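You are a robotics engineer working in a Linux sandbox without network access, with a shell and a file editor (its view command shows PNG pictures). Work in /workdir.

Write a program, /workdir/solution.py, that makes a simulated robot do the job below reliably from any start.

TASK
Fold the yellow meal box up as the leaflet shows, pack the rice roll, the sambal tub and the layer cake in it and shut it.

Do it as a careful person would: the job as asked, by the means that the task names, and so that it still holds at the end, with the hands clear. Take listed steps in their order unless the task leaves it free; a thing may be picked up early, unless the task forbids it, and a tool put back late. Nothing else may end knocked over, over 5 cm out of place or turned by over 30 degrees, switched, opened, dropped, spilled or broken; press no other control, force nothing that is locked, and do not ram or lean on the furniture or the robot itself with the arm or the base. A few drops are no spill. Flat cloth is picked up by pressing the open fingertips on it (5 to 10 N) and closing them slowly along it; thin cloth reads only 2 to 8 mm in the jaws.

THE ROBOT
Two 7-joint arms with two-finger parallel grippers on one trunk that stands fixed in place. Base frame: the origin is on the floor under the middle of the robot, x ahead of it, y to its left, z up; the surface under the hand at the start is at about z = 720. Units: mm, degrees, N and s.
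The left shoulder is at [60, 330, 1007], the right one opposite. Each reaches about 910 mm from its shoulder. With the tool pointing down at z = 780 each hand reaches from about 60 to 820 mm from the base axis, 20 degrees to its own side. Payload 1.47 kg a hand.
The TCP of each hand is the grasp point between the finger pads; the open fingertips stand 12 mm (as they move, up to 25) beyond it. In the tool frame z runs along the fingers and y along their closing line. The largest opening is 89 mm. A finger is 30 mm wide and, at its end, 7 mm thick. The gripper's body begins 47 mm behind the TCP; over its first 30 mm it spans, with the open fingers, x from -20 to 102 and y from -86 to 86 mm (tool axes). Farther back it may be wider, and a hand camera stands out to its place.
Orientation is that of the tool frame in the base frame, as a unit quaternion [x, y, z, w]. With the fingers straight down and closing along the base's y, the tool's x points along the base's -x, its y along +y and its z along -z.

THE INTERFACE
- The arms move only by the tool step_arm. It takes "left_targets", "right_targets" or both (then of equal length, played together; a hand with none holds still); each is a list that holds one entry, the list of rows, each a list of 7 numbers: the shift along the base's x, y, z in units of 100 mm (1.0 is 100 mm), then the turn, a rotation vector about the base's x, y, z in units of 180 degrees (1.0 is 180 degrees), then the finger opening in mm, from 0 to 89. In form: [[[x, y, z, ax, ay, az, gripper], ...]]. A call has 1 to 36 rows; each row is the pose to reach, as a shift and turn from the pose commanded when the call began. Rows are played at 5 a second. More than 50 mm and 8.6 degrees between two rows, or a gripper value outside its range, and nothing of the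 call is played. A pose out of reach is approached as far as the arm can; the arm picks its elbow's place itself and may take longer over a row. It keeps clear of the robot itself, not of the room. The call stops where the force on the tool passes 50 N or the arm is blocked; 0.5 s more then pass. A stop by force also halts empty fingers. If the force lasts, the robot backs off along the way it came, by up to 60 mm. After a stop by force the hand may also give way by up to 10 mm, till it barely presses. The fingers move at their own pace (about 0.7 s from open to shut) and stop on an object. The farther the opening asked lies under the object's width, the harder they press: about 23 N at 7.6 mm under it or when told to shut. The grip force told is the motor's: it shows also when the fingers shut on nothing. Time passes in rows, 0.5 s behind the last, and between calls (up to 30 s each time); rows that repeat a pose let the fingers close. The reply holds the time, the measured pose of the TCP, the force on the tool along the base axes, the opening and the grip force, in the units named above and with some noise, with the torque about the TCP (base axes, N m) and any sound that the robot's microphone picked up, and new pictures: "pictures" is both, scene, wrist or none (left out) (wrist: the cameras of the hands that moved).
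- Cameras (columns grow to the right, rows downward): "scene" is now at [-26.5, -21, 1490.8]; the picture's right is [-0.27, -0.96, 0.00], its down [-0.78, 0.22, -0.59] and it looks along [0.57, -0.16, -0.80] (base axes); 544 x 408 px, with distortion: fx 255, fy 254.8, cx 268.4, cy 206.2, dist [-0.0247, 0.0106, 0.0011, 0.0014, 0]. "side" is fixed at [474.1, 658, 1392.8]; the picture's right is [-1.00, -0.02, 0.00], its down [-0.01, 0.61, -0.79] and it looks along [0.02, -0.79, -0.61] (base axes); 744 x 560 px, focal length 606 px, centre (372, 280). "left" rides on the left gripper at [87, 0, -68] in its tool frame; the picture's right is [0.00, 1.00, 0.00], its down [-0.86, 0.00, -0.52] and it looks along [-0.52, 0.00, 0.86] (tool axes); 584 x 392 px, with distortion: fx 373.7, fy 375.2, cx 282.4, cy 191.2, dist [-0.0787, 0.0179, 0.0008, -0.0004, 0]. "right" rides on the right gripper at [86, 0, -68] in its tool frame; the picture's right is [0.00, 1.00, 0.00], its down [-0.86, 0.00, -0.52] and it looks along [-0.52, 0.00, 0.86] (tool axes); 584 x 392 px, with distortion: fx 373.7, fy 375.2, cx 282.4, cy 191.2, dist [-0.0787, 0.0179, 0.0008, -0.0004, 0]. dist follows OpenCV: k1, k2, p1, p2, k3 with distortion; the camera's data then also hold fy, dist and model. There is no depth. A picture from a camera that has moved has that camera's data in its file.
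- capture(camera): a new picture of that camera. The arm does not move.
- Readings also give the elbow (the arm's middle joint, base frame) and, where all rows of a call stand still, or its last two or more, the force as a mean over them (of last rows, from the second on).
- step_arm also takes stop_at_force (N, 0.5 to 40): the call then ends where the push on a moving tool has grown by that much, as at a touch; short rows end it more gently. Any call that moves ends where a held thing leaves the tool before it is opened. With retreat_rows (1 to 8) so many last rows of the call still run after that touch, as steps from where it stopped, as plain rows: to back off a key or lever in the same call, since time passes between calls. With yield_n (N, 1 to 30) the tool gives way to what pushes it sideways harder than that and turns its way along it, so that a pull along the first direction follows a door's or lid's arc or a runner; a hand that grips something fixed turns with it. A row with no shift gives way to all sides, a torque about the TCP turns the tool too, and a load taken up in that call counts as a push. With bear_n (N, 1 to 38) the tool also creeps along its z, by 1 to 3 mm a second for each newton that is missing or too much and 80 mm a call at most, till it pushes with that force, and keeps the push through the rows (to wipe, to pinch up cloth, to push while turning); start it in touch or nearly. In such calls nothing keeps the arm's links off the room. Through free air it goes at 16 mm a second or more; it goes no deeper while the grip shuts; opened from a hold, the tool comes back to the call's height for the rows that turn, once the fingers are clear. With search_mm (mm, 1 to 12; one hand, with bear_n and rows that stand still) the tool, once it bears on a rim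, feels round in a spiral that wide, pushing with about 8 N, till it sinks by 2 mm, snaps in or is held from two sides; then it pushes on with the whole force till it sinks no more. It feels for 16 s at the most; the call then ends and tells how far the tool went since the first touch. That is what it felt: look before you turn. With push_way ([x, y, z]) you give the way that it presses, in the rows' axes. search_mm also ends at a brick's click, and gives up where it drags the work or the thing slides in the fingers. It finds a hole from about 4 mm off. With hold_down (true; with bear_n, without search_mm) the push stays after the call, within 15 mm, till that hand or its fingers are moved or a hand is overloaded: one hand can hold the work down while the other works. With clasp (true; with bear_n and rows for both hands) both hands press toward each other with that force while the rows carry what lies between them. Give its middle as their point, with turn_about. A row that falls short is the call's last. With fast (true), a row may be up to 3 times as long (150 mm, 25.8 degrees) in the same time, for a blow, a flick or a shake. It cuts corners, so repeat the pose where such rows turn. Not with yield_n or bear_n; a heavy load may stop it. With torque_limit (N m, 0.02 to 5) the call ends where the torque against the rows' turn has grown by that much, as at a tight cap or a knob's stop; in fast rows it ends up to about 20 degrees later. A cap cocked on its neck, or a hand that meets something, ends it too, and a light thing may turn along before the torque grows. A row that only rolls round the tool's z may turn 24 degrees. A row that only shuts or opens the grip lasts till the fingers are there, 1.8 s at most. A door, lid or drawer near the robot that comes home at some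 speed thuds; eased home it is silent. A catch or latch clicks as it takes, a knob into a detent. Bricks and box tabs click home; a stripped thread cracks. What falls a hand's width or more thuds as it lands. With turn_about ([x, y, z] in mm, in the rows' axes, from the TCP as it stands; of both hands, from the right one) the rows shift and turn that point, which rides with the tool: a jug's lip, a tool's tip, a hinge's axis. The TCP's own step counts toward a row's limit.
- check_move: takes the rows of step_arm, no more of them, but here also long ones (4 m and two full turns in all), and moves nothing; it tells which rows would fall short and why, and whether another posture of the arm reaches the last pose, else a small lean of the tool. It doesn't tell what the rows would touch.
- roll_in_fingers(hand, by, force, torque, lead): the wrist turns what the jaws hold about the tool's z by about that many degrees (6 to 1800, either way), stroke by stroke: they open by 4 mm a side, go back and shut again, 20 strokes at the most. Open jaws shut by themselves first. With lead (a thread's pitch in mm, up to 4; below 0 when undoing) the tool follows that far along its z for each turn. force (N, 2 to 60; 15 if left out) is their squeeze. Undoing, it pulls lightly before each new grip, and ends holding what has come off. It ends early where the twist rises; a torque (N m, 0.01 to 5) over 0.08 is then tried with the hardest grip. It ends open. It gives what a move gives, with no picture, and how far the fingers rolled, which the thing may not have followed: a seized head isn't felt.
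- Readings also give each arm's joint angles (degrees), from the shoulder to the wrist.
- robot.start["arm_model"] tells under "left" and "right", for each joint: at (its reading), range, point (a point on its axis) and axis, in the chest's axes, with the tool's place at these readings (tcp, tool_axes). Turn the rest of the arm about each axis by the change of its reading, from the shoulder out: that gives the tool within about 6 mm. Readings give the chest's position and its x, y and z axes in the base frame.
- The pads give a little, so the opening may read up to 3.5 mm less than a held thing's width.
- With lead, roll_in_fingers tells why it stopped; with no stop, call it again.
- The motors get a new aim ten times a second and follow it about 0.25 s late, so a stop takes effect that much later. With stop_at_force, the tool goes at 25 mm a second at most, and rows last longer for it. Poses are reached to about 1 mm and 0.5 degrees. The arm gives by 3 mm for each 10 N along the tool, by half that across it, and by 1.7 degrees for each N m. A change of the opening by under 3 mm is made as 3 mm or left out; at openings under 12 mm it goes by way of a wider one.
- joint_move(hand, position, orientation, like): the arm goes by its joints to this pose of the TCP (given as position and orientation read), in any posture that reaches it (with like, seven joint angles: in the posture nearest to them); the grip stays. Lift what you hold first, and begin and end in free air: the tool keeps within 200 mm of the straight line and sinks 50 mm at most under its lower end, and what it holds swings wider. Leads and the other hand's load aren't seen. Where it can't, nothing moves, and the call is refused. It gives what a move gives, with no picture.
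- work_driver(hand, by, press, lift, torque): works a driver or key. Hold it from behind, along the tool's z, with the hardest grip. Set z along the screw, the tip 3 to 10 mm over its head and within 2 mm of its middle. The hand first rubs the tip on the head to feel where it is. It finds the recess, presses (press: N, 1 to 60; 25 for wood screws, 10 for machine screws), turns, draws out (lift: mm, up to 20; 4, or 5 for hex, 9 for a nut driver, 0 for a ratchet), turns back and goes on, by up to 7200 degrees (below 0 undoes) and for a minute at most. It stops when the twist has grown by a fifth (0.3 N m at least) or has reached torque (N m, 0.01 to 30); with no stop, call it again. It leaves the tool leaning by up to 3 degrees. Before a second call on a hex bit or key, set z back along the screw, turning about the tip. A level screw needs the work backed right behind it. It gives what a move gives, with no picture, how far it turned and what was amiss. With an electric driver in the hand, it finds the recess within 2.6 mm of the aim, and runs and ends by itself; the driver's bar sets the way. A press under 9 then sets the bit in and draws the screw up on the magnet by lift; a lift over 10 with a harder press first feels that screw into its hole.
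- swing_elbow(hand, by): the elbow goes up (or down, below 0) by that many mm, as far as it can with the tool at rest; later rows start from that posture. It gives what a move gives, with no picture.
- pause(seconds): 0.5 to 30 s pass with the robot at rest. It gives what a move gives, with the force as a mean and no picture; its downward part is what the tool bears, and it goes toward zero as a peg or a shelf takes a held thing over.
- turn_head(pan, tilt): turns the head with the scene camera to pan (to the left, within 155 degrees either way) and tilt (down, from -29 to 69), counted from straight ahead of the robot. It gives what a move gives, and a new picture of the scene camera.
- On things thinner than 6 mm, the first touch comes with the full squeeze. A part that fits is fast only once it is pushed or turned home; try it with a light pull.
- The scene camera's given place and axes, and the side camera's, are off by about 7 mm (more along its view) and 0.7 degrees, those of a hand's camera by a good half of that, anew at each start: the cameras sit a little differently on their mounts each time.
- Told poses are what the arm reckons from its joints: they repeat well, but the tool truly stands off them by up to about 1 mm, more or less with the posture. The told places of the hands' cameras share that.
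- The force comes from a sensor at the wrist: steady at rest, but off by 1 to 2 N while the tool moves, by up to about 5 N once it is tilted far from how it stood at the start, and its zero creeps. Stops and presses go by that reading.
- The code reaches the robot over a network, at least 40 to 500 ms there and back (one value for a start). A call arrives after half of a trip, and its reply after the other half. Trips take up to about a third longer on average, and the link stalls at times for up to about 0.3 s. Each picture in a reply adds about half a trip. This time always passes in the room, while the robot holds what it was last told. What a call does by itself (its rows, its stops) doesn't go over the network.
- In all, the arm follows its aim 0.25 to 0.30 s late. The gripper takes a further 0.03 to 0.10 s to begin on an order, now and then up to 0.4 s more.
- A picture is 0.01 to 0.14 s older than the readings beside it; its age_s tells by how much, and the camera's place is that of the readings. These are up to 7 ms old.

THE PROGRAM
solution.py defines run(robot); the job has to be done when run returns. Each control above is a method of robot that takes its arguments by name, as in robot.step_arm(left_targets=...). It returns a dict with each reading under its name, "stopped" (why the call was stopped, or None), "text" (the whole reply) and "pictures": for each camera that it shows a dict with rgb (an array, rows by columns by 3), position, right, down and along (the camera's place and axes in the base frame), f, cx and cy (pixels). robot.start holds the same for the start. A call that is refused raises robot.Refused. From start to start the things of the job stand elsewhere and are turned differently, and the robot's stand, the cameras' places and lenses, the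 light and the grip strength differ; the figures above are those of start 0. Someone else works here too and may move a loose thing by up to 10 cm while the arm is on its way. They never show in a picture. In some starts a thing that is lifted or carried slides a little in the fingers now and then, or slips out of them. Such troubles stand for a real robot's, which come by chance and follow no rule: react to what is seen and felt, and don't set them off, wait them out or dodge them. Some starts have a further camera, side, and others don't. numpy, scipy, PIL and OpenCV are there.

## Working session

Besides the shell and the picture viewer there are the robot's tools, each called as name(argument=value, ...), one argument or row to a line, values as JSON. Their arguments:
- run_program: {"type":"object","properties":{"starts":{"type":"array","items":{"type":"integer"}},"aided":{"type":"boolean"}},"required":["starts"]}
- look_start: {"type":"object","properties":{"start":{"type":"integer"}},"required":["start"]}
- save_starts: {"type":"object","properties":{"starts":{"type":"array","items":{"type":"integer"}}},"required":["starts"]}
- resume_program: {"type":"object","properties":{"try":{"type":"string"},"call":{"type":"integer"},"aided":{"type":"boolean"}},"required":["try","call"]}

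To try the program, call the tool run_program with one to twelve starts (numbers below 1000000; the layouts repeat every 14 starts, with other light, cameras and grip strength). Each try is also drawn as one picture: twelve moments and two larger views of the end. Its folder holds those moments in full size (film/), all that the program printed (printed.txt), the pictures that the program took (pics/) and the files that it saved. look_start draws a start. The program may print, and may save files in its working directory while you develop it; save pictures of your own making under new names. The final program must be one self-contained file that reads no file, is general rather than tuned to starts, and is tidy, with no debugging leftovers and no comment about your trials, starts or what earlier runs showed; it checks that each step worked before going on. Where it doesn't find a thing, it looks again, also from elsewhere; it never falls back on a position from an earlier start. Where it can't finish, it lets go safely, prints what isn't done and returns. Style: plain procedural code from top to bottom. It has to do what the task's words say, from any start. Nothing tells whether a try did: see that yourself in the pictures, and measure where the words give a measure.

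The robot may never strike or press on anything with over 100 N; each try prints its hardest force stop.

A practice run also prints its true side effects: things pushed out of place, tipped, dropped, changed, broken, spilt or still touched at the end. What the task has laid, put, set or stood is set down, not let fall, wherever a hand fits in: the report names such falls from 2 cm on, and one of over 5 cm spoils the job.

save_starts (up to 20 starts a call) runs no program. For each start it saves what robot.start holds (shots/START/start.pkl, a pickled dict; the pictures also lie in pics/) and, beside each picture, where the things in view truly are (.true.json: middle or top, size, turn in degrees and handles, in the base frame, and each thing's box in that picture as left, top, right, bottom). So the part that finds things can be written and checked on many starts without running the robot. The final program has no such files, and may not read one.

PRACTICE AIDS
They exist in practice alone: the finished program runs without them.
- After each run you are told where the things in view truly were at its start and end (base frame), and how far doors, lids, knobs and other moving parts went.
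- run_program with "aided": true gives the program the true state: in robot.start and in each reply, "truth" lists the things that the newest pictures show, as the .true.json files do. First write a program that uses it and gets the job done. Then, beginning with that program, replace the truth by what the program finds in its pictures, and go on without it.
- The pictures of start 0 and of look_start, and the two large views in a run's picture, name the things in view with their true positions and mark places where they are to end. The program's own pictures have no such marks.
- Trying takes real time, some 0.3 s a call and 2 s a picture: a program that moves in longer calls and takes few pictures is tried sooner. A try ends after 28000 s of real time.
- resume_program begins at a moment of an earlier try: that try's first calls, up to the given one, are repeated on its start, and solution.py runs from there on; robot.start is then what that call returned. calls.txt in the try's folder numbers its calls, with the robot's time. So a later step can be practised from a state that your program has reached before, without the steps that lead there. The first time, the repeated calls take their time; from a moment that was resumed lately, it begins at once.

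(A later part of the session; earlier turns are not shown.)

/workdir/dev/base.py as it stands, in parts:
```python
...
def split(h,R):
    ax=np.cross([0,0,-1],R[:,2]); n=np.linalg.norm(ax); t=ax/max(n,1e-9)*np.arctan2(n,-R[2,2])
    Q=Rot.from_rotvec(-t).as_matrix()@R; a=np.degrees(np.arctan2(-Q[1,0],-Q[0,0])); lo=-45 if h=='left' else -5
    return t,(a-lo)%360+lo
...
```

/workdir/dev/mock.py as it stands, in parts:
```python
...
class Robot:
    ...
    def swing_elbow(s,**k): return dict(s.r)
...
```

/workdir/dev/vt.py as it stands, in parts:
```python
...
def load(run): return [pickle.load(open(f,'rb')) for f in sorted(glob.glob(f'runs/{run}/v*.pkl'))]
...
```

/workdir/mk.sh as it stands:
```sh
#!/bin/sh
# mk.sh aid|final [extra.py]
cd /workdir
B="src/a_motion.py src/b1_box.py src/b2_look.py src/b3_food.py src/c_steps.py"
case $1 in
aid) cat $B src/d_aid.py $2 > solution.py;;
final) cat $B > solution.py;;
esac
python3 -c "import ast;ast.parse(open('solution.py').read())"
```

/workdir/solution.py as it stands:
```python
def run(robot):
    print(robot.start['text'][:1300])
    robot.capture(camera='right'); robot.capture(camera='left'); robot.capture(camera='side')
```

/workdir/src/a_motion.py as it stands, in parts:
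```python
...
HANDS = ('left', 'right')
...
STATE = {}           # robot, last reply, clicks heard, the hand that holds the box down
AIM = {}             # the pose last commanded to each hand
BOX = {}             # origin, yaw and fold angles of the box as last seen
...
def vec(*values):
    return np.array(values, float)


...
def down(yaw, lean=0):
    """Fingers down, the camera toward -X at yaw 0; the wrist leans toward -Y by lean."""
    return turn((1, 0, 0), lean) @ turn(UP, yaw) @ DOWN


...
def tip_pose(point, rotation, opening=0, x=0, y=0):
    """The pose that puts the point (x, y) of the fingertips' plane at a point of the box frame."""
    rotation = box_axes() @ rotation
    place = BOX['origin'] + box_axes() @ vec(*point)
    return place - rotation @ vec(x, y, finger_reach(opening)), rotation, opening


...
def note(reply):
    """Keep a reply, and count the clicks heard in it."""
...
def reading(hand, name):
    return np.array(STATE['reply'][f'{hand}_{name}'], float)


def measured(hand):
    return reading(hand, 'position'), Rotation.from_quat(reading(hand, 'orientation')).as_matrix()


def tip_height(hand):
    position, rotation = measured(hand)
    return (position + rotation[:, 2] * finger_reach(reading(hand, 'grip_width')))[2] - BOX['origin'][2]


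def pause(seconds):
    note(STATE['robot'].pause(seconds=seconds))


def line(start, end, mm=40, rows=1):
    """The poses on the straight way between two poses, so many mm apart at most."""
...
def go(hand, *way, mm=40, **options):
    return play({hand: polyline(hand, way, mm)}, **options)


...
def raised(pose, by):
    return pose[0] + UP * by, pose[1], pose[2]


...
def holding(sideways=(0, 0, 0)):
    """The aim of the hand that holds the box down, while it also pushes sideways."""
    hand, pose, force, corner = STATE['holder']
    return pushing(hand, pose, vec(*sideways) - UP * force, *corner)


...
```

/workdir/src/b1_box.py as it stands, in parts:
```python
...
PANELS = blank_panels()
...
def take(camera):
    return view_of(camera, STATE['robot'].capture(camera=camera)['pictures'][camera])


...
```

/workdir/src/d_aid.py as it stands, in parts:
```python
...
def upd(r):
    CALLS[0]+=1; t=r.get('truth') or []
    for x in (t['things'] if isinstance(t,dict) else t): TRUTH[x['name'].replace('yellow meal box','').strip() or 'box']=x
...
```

View /workdir/pics/m.png

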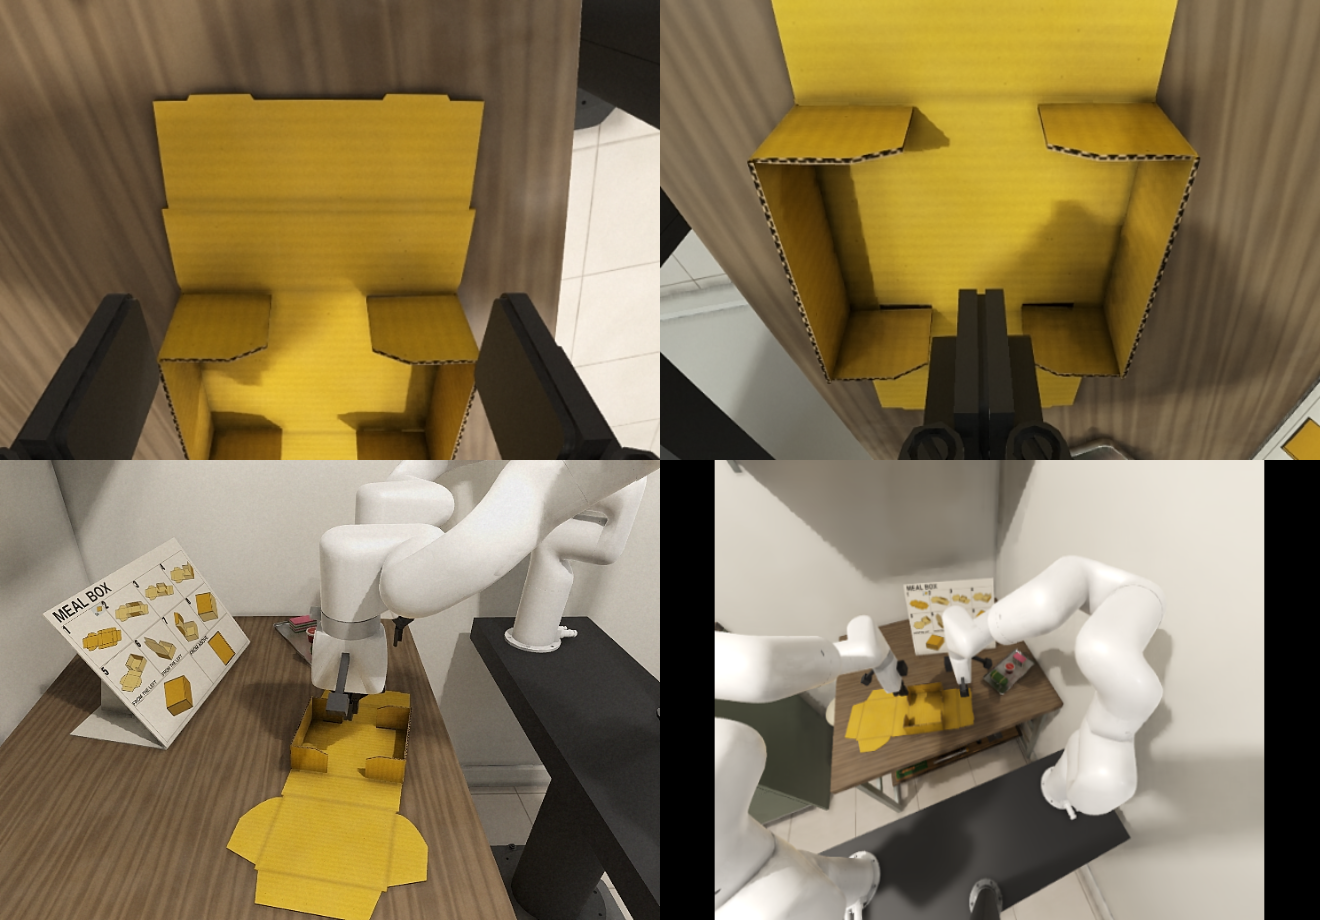

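```bash
cd /workdir; cat > dev/k1.py <<'E'

def run(robot):
    upd(robot.start); CALLS[0]=0; STATE.update(robot=robot,reply=robot.start,clicks=0,holder=None,carrying=None)
    note(robot.pause(seconds=.5)); BOX.update(origin=vec(509,47,720),yaw=-13.,angles=dict.fromkeys(PANELS,0.))
    for h in HANDS: AIM[h]=(*measured(h),0. if h=='left' else 89.)
    def show(): print(np.round(reading('left','position')),reading('left','joint angles'),reading('left','ft_force'),reading('left','elbow'),STATE['reply']['stopped'])
    show(); a=AIM['left']; b=tip_pose((0,70,125),down(270,-6),0,15,0); b=(vec(521.9,102.9,875),b[1],0)
    for p in line(a,b,mm=12): go('left',p); show()
    for mm in (12,24,48):
        go('left',a,mm=12); show()
        try: go('left',b,raised(b,-30),mm=mm)
        except Trouble as e: print(e)
        show()
E
./mk.sh aid dev/k1.py
```

```text
(no output)
```

resume_program(
  try="081_start101",
  call=155,
)

```text
start 101: the program crashed; ended at 327 s after 1 calls; force stops 1, the hardest at 50 N; side effects: none; picture: runs/083_start101/film.png
truly, at the start (base frame, mm): yellow meal box middle [544.0, -16.0, 721.0], turned 5.0 degrees; rice roll middle [539.0, -305.0, 738.0], turned 25.0 degrees; yellow meal box inside top [544.0, -15.0, 723.0], turned 5.0 degrees; sambal tub middle [571.0, -373.0, 738.0], turned 25.0 degrees; layer cake middle [603.0, -440.0, 738.0], turned 25.0 degrees; yellow meal box left back ear middle [416.0, 76.0, 721.0], turned to 0.0 degrees (shut 90.0, open 0.0); yellow meal box left side middle [424.0, -27.0, 721.0], turned to -0.0 degrees (shut 90.0, open 0.0); yellow meal box back wall middle [535.0, 89.0, 721.0], turned to -0.0 degrees (shut 90.0, open 0.0); yellow meal box left lid wing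 middle [418.0, 183.0, 721.0], turned to 0.0 degrees (shut 90.0, open 0.0); yellow meal box left front ear middle [433.0, -129.0, 721.0], turned to -0.0 degrees (shut 90.0, open 0.0); yellow meal box lid middle [527.0, 189.0, 721.0], turned to 0.0 degrees (shut 90.0, open 0.0); yellow meal box front wall middle [553.0, -122.0, 721.0], turned to -0.0 degrees (shut 90.0, open 0.0); yellow meal box right back ear middle [656.0, 96.0, 721.0], turned to 0.0 degrees (shut 90.0, open 0.0); yellow meal box right side middle [665.0, -6.0, 721.0], turned to -0.0 degrees (shut 90.0, open 0.0); yellow meal box wall top middle [556.0, -154.0, 721.0], turned to -0.0 degrees (shut 90.0, open 0.0); yellow meal box inner wall middle [559.0, -186.0, 721.0], turned to -0.0 degrees (shut 90.0, open 0.0)
truly, at the end (base frame, mm): yellow meal box middle [509.0, 47.0, 721.0], turned -13.0 degrees; rice roll middle [539.0, -305.0, 738.0], turned 25.0 degrees; yellow meal box inside top [509.0, 48.0, 723.0], turned -13.0 degrees; sambal tub middle [571.0, -373.0, 738.0], turned 25.0 degrees; layer cake middle [603.0, -440.0, 738.0], turned 25.0 degrees; yellow meal box left back ear middle [464.0, 131.0, 750.0], turned to 91.7 degrees (shut 90.0, open 0.0); yellow meal box right back ear middle [585.0, 104.0, 749.0], turned to 91.6 degrees (shut 90.0, open 0.0); yellow meal box inner wall middle [471.0, -119.0, 722.0], turned to 0.0 degrees (shut 90.0, open 0.0); yellow meal box wall top middle [478.0, -88.0, 722.0], turned to 0.1 degrees (shut 90.0, open 0.0); yellow meal box back wall middle [532.0, 150.0, 722.0], turned to -0.0 degrees (shut 90.0, open 0.0); yellow meal box right side middle [597.0, 27.0, 751.0], turned to 91.9 degrees (shut 90.0, open 0.0); yellow meal box left side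 middle [420.0, 67.0, 751.0], turned to 90.1 degrees (shut 90.0, open 0.0); yellow meal box front wall middle [485.0, -56.0, 722.0], turned to 0.0 degrees (shut 90.0, open 0.0); yellow meal box left front ear middle [432.0, -10.0, 750.0], turned to 92.1 degrees (shut 90.0, open 0.0); yellow meal box right front ear middle [552.0, -37.0, 749.0], turned to 91.5 degrees (shut 90.0, open 0.0); yellow meal box lid middle [555.0, 248.0, 721.0], turned to -0.0 degrees (shut 90.0, open 0.0)
truly, parts that move: yellow meal box left back ear turns from 90 (shut) to 0 (open) degrees: 0 at the start, -47.7 to 156.4 on the way, 91.7 at the end; yellow meal box left side turns from 90 (shut) to 0 (open) degrees: -0 at the start, -0 to 151.8 on the way, 90.1 at the end; yellow meal box back wall turns from 90 (shut) to 0 (open) degrees: -0 at the start, -0.2 to 0.3 on the way, -0 at the end; yellow meal box left lid wing turns from 90 (shut) to 0 (open) degrees: 0 at the start, 0 to 0 on the way, 0 at the end; yellow meal box left front ear turns from 90 (shut) to 0 (open) degrees: -0 at the start, -47.7 to 156.8 on the way, 92.1 at the end; yellow meal box lid turns from 90 (shut) to 0 (open) degrees: 0 at the start, 0 to 0.1 on the way, -0 at the end; yellow meal box front wall turns from 90 (shut) to 0 (open) degrees: -0 at the start, -0 to 0.1 on the way, 0 at the end; yellow meal box right back ear turns from 90 (shut) to 0 (open) degrees: 0 at the start, -65.7 to 156.4 on the way, 91.6 at the end
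Traceback (most recent call last):
  File "solution.py", line 1325, in run
    note(robot.pause(seconds=.5)); BOX.update(origin=vec(509,47,720),yaw=-13.,angles=dict.fromkeys(PANELS,0.))
    ~~~~^^^^^^^^^^^^^^^^^^^^^^^^^
  File "solution.py", line 1291, in note
    p,R=measured(h); p=box_axes().T@(p+R[:,2]*finger_reach(reading(h,'grip_width'))-BOX['origin'])
                       ~~~~~~~~^^
  File "solution.py", line 66, in box_axes
    return turn(UP, BOX['yaw'])
                    ~~~^^^^^^^
KeyError: 'yaw'
```

```bash
cd /workdir; cat > dev/k1.py <<'E'

def run(robot):
    upd(robot.start); CALLS[0]=0; STATE.update(robot=robot,reply=robot.start,clicks=0,holder=None,carrying=None)
    BOX.update(origin=vec(509,47,720),yaw=-13.,angles=dict.fromkeys(PANELS,0.))
    print(robot.start['text'][-400:])
    for h in HANDS: AIM[h]=(*measured(h),0. if h=='left' else 89.)
    def show(): print(np.round(reading('left','position'),1),round(tip_height('left'),1),reading('left','joint angles'),reading('left','ft_force'),reading('left','torque'),STATE['reply']['stopped'])
    show(); take('left'); take('right'); a=AIM['left']
    pose=tip_pose((0,70,3),down(270,-6),0,-15*np.sign(round(down(270,-6)[2,0],2)),0); STATE['holder']='left',pose,20,(-15*np.sign(round(down(270,-6)[2,0],2)),0)
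    b=holding(); print('pose',pose[0],'aim',b[0])
    for p in line(a,b,mm=3):
        go('left',p); show()
        if reading('left','ft_force')[2]>35: break
E
./mk.sh aid dev/k1.py
```

```text
(no output)
```

resume_program(
  try="081_start101",
  call=151,
)

```text
start 101: the program ran to its end; ended at 330 s after 10 calls; force stops 0; side effects: meal box is still touched; picture: runs/084_start101/film.png
truly, at the start (base frame, mm): yellow meal box middle [544.0, -16.0, 721.0], turned 5.0 degrees; rice roll middle [539.0, -305.0, 738.0], turned 25.0 degrees; yellow meal box inside top [544.0, -15.0, 723.0], turned 5.0 degrees; sambal tub middle [571.0, -373.0, 738.0], turned 25.0 degrees; layer cake middle [603.0, -440.0, 738.0], turned 25.0 degrees; yellow meal box left back ear middle [416.0, 76.0, 721.0], turned to 0.0 degrees (shut 90.0, open 0.0); yellow meal box left side middle [424.0, -27.0, 721.0], turned to -0.0 degrees (shut 90.0, open 0.0); yellow meal box back wall middle [535.0, 89.0, 721.0], turned to -0.0 degrees (shut 90.0, open 0.0); yellow meal box left lid wing middle [418.0, 183.0, 721.0], turned to 0.0 degrees (shut 90.0, open 0.0); yellow meal box left front ear middle [433.0, -129.0, 721.0], turned to -0.0 degrees (shut 90.0, open 0.0); yellow meal box lid middle [527.0, 189.0, 721.0], turned to 0.0 degrees (shut 90.0, open 0.0); yellow meal box front wall middle [553.0, -122.0, 721.0], turned to -0.0 degrees (shut 90.0, open 0.0); yellow meal box right back ear middle [656.0, 96.0, 721.0], turned to 0.0 degrees (shut 90.0, open 0.0); yellow meal box right side middle [665.0, -6.0, 721.0], turned to -0.0 degrees (shut 90.0, open 0.0); yellow meal box wall top middle [556.0, -154.0, 721.0], turned to -0.0 degrees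 (shut 90.0, open 0.0); yellow meal box inner wall middle [559.0, -186.0, 721.0], turned to -0.0 degrees (shut 90.0, open 0.0)
truly, at the end (base frame, mm): yellow meal box middle [509.0, 47.0, 721.0], turned -13.0 degrees; rice roll middle [539.0, -305.0, 738.0], turned 25.0 degrees; yellow meal box inside top [509.0, 48.0, 723.0], turned -13.0 degrees; sambal tub middle [571.0, -373.0, 738.0], turned 25.0 degrees; layer cake middle [603.0, -440.0, 738.0], turned 25.0 degrees; yellow meal box back wall middle [533.0, 150.0, 721.0], turned to 0.0 degrees (shut 90.0, open 0.0); yellow meal box left back ear middle [465.0, 131.0, 750.0], turned to 91.7 degrees (shut 90.0, open 0.0); yellow meal box right back ear middle [585.0, 104.0, 749.0], turned to 91.6 degrees (shut 90.0, open 0.0); yellow meal box left side middle [420.0, 67.0, 751.0], turned to 90.2 degrees (shut 90.0, open 0.0); yellow meal box right side middle [597.0, 26.0, 751.0], turned to 91.9 degrees (shut 90.0, open 0.0); yellow meal box inner wall middle [471.0, -119.0, 722.0], turned to 0.0 degrees (shut 90.0, open 0.0); yellow meal box left front ear middle [432.0, -10.0, 750.0], turned to 92.1 degrees (shut 90.0, open 0.0); yellow meal box right front ear middle [552.0, -38.0, 749.0], turned to 91.5 degrees (shut 90.0, open 0.0); yellow meal box wall top middle [478.0, -88.0, 722.0], turned to 0.1 degrees (shut 90.0, open 0.0); yellow meal box lid middle [555.0, 248.0, 721.0], turned to -0.0 degrees (shut 90.0, open 0.0); yellow meal box front wall middle [485.0, -56.0, 722.0], turned to 0.0 degrees (shut 90.0, open 0.0)
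truly, parts that move: yellow meal box left back ear turns from 90 (shut) to 0 (open) degrees: 0 at the start, -47.7 to 156.4 on the way, 91.7 at the end; yellow meal box left side turns from 90 (shut) to 0 (open) degrees: -0 at the start, -0 to 151.8 on the way, 90.2 at the end; yellow meal box back wall turns from 90 (shut) to 0 (open) degrees: -0 at the start, -0.2 to 0.3 on the way, 0 at the end; yellow meal box left lid wing turns from 90 (shut) to 0 (open) degrees: 0 at the start, 0 to 0 on the way, 0 at the end; yellow meal box left front ear turns from 90 (shut) to 0 (open) degrees: -0 at the start, -47.7 to 156.8 on the way, 92.1 at the end; yellow meal box lid turns from 90 (shut) to 0 (open) degrees: 0 at the start, 0 to 0.1 on the way, -0 at the end; yellow meal box front wall turns from 90 (shut) to 0 (open) degrees: -0 at the start, -0 to 0.1 on the way, 0 at the end; yellow meal box right back ear turns from 90 (shut) to 0 (open) degrees: 0 at the start, -65.7 to 156.4 on the way, 91.6 at the end
6, 861.7]
right_orientation: [-0.623, 0.782, -0.001, 0.001]
right_ft_force: [1.2, 0.1, -0.2]
right_torque: [-0.03, 0.18, 0.0]
right_grip_width: 88.8
right_grip_force: 0.0
right_joint angles: [52.9, 6.7, -26.5, 128.5, 4.0, 45.4, 126.7]
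right_elbow: [127.0, -280.1, 1293.0]
chest position: [0.1, 0.2, 1006.9]
chest axes: [[1.0, 0.0, 0.0], [0.0, 1.0, 0.0], [0.0, 0.0, 1.0]]
head pan, tilt: [-20.3, 53.2]
[522.4 103.3 756.1] 12.0 [ 45.1  29.1 -20.8 118.4  27.8  35.7  80.9] [ 0.   0.8 -0.4] [-0.14  0.01  0.02] None
pose [521.96026453 103.13707315 748.65389457] aim [515.49756565 104.34013494 735.93634007]
[521.  102.5 753.7] 9.6 [ 45.1  29.3 -20.6 118.6  28.   35.4  80.8] [ 0.2  0.6 -0.3] [-0.11  0.02  0.02] None
[520.5 103.  751.5] 7.4 [ 44.9  29.7 -20.6 118.3  28.   35.8  80.9] [ 0.1 -0.1 -0.5] [-0.02  0.02  0.01] None
[519.5 103.2 748.6] 4.5 [ 44.8  30.  -20.4 118.4  28.2  35.4  80.7] [-0.7  0.   1. ] [0.01 0.02 0.02] None
[519.4 103.2 748.5] 4.4 [ 44.9  29.9 -20.3 118.6  28.2  35.1  80.7] [0.3 0.  2.6] [0.01 0.   0.  ] None
[519.4 103.1 748.3] 4.2 [ 45.   30.1 -20.4 118.3  27.9  35.5  80.7] [-0.8  1.3  8.2] [ 0.14 -0.03  0.02] None
[519.5 103.2 748.2] 4.1 [ 44.7  30.1 -20.3 118.2  28.1  35.6  80.5] [-0.6  1.6 11.3] [0.13 0.   0.01] None
[519.5 103.2 748.1] 4.0 [ 44.8  30.1 -20.3 118.3  28.1  35.4  80.5] [-1.7  1.9 16.8] [0.23 0.03 0.03] None
[519.5 103.1 748.1] 4.0 [ 44.8  30.  -20.3 118.5  28.2  35.2  80.5] [-2.1  2.2 20.3] [0.27 0.03 0.03] None
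```

```bash
cd /workdir; cat > dev/k1.py <<'E'

def run(robot):
    upd(robot.start); CALLS[0]=0; STATE.update(robot=robot,reply=robot.start,clicks=0,holder=None,carrying=None)
    BOX.update(origin=vec(509,47,720),yaw=-13.,angles=dict.fromkeys(PANELS,0.))
    print(robot.start['text'][:700]); print(tip_height('left'))
E
./mk.sh aid dev/k1.py; python3 - <<'E'
import json,glob
for f in sorted(glob.glob('/workdir/runs/081_start101/pics/*.json')):
    d=json.load(open(f))
    if 'scene' not in f and 'side' not in f and int(f.split('/')[-1][:3])<200: print(f.split('/')[-1][:-5],round(d['position'][2]),end=' | ')
E
```

```text
000_left 1069 | 000_right 1130 | 009_right 981 | 010_left 983 | 024_right 982 | 025_left 983 | 031_left 971 | 032_right 969 | 039_left 931 | 040_right 919 | 047_left 991 | 048_right 990 | 056_left 931 | 060_left 931 | 075_left 931 | 082_right 929 | 086_right 930 | 100_right 930 | 108_right 929 | 112_right 929 | 125_right 930 | 138_right 930 | 144_left 931 | 149_left 931 | 162_left 931 | 175_left 931 | 181_right 929 | 193_right 929 | 197_right 929 | 
```

resume_program(
  try="081_start101",
  call=152,
)

```text
start 101: the program ran to its end; ended at 324 s after 0 calls; force stops 1, the hardest at 50 N; side effects: meal box is still touched; picture: runs/085_start101/film.png
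truly, at the start (base frame, mm): yellow meal box middle [544.0, -16.0, 721.0], turned 5.0 degrees; rice roll middle [539.0, -305.0, 738.0], turned 25.0 degrees; yellow meal box inside top [544.0, -15.0, 723.0], turned 5.0 degrees; sambal tub middle [571.0, -373.0, 738.0], turned 25.0 degrees; layer cake middle [603.0, -440.0, 738.0], turned 25.0 degrees; yellow meal box left back ear middle [416.0, 76.0, 721.0], turned to 0.0 degrees (shut 90.0, open 0.0); yellow meal box left side middle [424.0, -27.0, 721.0], turned to -0.0 degrees (shut 90.0, open 0.0); yellow meal box back wall middle [535.0, 89.0, 721.0], turned to -0.0 degrees (shut 90.0, open 0.0); yellow meal box left lid wing middle [418.0, 183.0, 721.0], turned to 0.0 degrees (shut 90.0, open 0.0); yellow meal box left front ear middle [433.0, -129.0, 721.0], turned to -0.0 degrees (shut 90.0, open 0.0); yellow meal box lid middle [527.0, 189.0, 721.0], turned to 0.0 degrees (shut 90.0, open 0.0); yellow meal box front wall middle [553.0, -122.0, 721.0], turned to -0.0 degrees (shut 90.0, open 0.0); yellow meal box right back ear middle [656.0, 96.0, 721.0], turned to 0.0 degrees (shut 90.0, open 0.0); yellow meal box right side middle [665.0, -6.0, 721.0], turned to -0.0 degrees (shut 90.0, open 0.0); yellow meal box wall top middle [556.0, -154.0, 721.0], turned to -0.0 degrees (shut 90.0, open 0.0); yellow meal box inner wall middle [559.0, -186.0, 721.0], turned to -0.0 degrees (shut 90.0, open 0.0)
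truly, at the end (base frame, mm): yellow meal box middle [509.0, 47.0, 721.0], turned -13.0 degrees; rice roll middle [539.0, -305.0, 738.0], turned 25.0 degrees; yellow meal box inside top [509.0, 49.0, 723.0], turned -13.0 degrees; sambal tub middle [571.0, -373.0, 738.0], turned 25.0 degrees; layer cake middle [603.0, -440.0, 738.0], turned 25.0 degrees; yellow meal box back wall middle [532.0, 150.0, 722.0], turned to 0.0 degrees (shut 90.0, open 0.0); yellow meal box left back ear middle [465.0, 131.0, 750.0], turned to 91.7 degrees (shut 90.0, open 0.0); yellow meal box right back ear middle [585.0, 104.0, 749.0], turned to 91.6 degrees (shut 90.0, open 0.0); yellow meal box left side middle [420.0, 67.0, 751.0], turned to 90.1 degrees (shut 90.0, open 0.0); yellow meal box right side middle [597.0, 27.0, 751.0], turned to 91.9 degrees (shut 90.0, open 0.0); yellow meal box inner wall middle [471.0, -119.0, 722.0], turned to 0.0 degrees (shut 90.0, open 0.0); yellow meal box left front ear middle [432.0, -10.0, 750.0], turned to 92.1 degrees (shut 90.0, open 0.0); yellow meal box right front ear middle [552.0, -37.0, 749.0], turned to 91.5 degrees (shut 90.0, open 0.0); yellow meal box wall top middle [478.0, -88.0, 722.0], turned to 0.1 degrees (shut 90.0, open 0.0); yellow meal box lid middle [555.0, 248.0, 721.0], turned to -0.0 degrees (shut 90.0, open 0.0); yellow meal box front wall middle [485.0, -56.0, 722.0], turned to 0.0 degrees (shut 90.0, open 0.0)
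truly, parts that move: yellow meal box left back ear turns from 90 (shut) to 0 (open) degrees: 0 at the start, 0 to 91.7 on the way, 91.7 at the end; yellow meal box left side turns from 90 (shut) to 0 (open) degrees: -0 at the start, -0 to 90.2 on the way, 90.1 at the end; yellow meal box back wall turns from 90 (shut) to 0 (open) degrees: -0 at the start, -0.2 to -0 on the way, 0 at the end; yellow meal box left lid wing turns from 90 (shut) to 0 (open) degrees: 0 at the start, 0 to 0 on the way, 0 at the end; yellow meal box left front ear turns from 90 (shut) to 0 (open) degrees: -0 at the start, -0 to 92.1 on the way, 92.1 at the end; yellow meal box lid turns from 90 (shut) to 0 (open) degrees: 0 at the start, 0 to 0.1 on the way, -0 at the end; yellow meal box front wall turns from 90 (shut) to 0 (open) degrees: -0 at the start, -0 to -0 on the way, 0 at the end; yellow meal box right back ear turns from 90 (shut) to 0 (open) degrees: 0 at the start, 0 to 91.6 on the way, 91.6 at the end
time_s: 323.6
left_position: [519.9, 103.2, 749.3]
left_orientation: [0.781, 0.622, -0.043, 0.029]
left_ft_force: [-0.4, 0.7, 1.3]
left_torque: [-0.02, 0.02, 0.02]
left_grip_width: 5.6
left_grip_force: 0.1
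left_joint angles: [44.9, 30.0, -20.5, 118.2, 28.0, 35.6, 80.9]
left_elbow: [207.0, 209.2, 1236.0]
right_position: [469.0, -123.6, 861.7]
right_orientation: [-0.623, 0.782, -0.001, 0.002]
right_ft_force: [1.1, 0.2, 0.0]
right_torque: [-0.04, 0.16, 0.0]
right_grip_width: 88.8
right_grip_force: 0.0
right_joint angles: [52.9, 6.7, -26.5, 128.5, 4.0, 45.4, 126.7]
right_elbow: [127.0, -280.1, 1293.0]
left joints allow a turn about the tool's z of: [310.0, -110.0]
chest position: [0.1, 0.2, 1006
4.823032141304907
```

```bash
cd /workdir; cat > dev/k1.py <<'E'

def run(robot):
    upd(robot.start); CALLS[0]=0; STATE.update(robot=robot,reply=robot.start,clicks=0,holder=None,carrying=None)
    BOX.update(origin=vec(509,47,720.3),yaw=-13.,angles=dict.fromkeys(PANELS,0.))
    for h in HANDS: AIM[h]=(*measured(h),0. if h=='left' else 89.)
    def show(t): print(t,round(tip_height('left'),1),reading('left','ft_force'),reading('left','grip_width'),reading('left','grip_force'),(STATE['reply']['stopped'] or '')[:70],end=' | ')
    show('start'); a=AIM['left']; c=(-15*np.sign(round(down(270,-6)[2,0],2)),0)
    for i in range(12):
        pose=tip_pose((0,70+(i%3-1)*1.5*(i>0),3),down(270,-6),0,*c); STATE['holder']='left',pose,20,c
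        try: go('left',holding(),holding(),mm=5)
        except Trouble as e: pass
        show(i); go('left',a,mm=8)
        if i%2: note(robot.swing_elbow(hand='left',by=150))
E
./mk.sh aid dev/k1.py
```

```text
(no output)
```

resume_program(
  try="081_start101",
  call=151,
)

```text
start 101: the program ran to its end; ended at 366 s after 30 calls; force stops 0; side effects: none; picture: runs/086_start101/film.png
truly, at the start (base frame, mm): yellow meal box middle [544.0, -16.0, 721.0], turned 5.0 degrees; rice roll middle [539.0, -305.0, 738.0], turned 25.0 degrees; yellow meal box inside top [544.0, -15.0, 723.0], turned 5.0 degrees; sambal tub middle [571.0, -373.0, 738.0], turned 25.0 degrees; layer cake middle [603.0, -440.0, 738.0], turned 25.0 degrees; yellow meal box left back ear middle [416.0, 76.0, 721.0], turned to 0.0 degrees (shut 90.0, open 0.0); yellow meal box left side middle [424.0, -27.0, 721.0], turned to -0.0 degrees (shut 90.0, open 0.0); yellow meal box back wall middle [535.0, 89.0, 721.0], turned to -0.0 degrees (shut 90.0, open 0.0); yellow meal box left lid wing middle [418.0, 183.0, 721.0], turned to 0.0 degrees (shut 90.0, open 0.0); yellow meal box left front ear middle [433.0, -129.0, 721.0], turned to -0.0 degrees (shut 90.0, open 0.0); yellow meal box lid middle [527.0, 189.0, 721.0], turned to 0.0 degrees (shut 90.0, open 0.0); yellow meal box front wall middle [553.0, -122.0, 721.0], turned to -0.0 degrees (shut 90.0, open 0.0); yellow meal box right back ear middle [656.0, 96.0, 721.0], turned to 0.0 degrees (shut 90.0, open 0.0); yellow meal box right side middle [665.0, -6.0, 721.0], turned to -0.0 degrees (shut 90.0, open 0.0); yellow meal box wall top middle [556.0, -154.0, 721.0], turned to -0.0 degrees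 (shut 90.0, open 0.0); yellow meal box inner wall middle [559.0, -186.0, 721.0], turned to -0.0 degrees (shut 90.0, open 0.0)
truly, at the end (base frame, mm): yellow meal box middle [509.0, 46.0, 722.0], turned -13.0 degrees; rice roll middle [539.0, -305.0, 738.0], turned 25.0 degrees; yellow meal box inside top [510.0, 48.0, 723.0], turned -13.0 degrees; sambal tub middle [571.0, -373.0, 738.0], turned 25.0 degrees; layer cake middle [603.0, -440.0, 738.0], turned 25.0 degrees; yellow meal box back wall middle [533.0, 150.0, 721.0], turned to -0.0 degrees (shut 90.0, open 0.0); yellow meal box right back ear middle [585.0, 103.0, 749.0], turned to 91.6 degrees (shut 90.0, open 0.0); yellow meal box left back ear middle [465.0, 131.0, 750.0], turned to 91.7 degrees (shut 90.0, open 0.0); yellow meal box right side middle [598.0, 26.0, 751.0], turned to 91.9 degrees (shut 90.0, open 0.0); yellow meal box left side middle [420.0, 67.0, 751.0], turned to 90.1 degrees (shut 90.0, open 0.0); yellow meal box inner wall middle [471.0, -119.0, 722.0], turned to 0.0 degrees (shut 90.0, open 0.0); yellow meal box left front ear middle [433.0, -10.0, 750.0], turned to 92.0 degrees (shut 90.0, open 0.0); yellow meal box right front ear middle [553.0, -38.0, 749.0], turned to 91.5 degrees (shut 90.0, open 0.0); yellow meal box wall top middle [478.0, -88.0, 722.0], turned to 0.1 degrees (shut 90.0, open 0.0); yellow meal box lid middle [556.0, 247.0, 721.0], turned to -0.0 degrees (shut 90.0, open 0.0); yellow meal box front wall middle [486.0, -57.0, 722.0], turned to 0.0 degrees (shut 90.0, open 0.0)
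truly, parts that move: yellow meal box left back ear turns from 90 (shut) to 0 (open) degrees: 0 at the start, 0 to 91.7 on the way, 91.7 at the end; yellow meal box left side turns from 90 (shut) to 0 (open) degrees: -0 at the start, -0 to 90.2 on the way, 90.1 at the end; yellow meal box back wall turns from 90 (shut) to 0 (open) degrees: -0 at the start, -0.2 to -0 on the way, -0 at the end; yellow meal box left lid wing turns from 90 (shut) to 0 (open) degrees: 0 at the start, 0 to 0 on the way, 0 at the end; yellow meal box left front ear turns from 90 (shut) to 0 (open) degrees: -0 at the start, -0 to 92.1 on the way, 92 at the end; yellow meal box lid turns from 90 (shut) to 0 (open) degrees: 0 at the start, 0 to 0.1 on the way, -0 at the end; yellow meal box front wall turns from 90 (shut) to 0 (open) degrees: -0 at the start, -0 to -0 on the way, 0 at the end; yellow meal box right back ear turns from 90 (shut) to 0 (open) degrees: 0 at the start, 0 to 91.6 on the way, 91.6 at the end
start 11.7 [ 0.   0.8 -0.4] 0.0 11.7  | 0 3.4 [-1.7  2.1 20. ] 0.0 14.6  | 1 3.6 [-3.6  1.5 20.8] 0.0 14.9  | 2 3.5 [-2.4  0.8 20.1] 0.0 14.9  | 3 3.8 [-3.   3.6 21. ] 0.0 14.7  | 4 3.7 [-2.3  1.2 19.4] 0.0 15.3  | 5 3.8 [-2.4  0.9 19.6] 0.0 14.9  | 6 3.7 [-1.9  2.  20. ] 0.0 15.0  | 7 3.4 [-2.2  2.2 20.3] 0.0 14.9  | 8 3.5 [-2.3  0.9 19.8] 0.0 15.1  | 9 3.7 [-2.9  2.4 20.1] 0.0 15.0  | 10 3.5 [-2.1  1.9 19.7] 0.0 14.7  | 11 3.6 [-2.6  1.2 20. ] 0.0 14.6  |
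```

```bash
cd /workdir; ./mk.sh final; cmp solution.py dev/final_v1.py && echo same
```

```text
same
```

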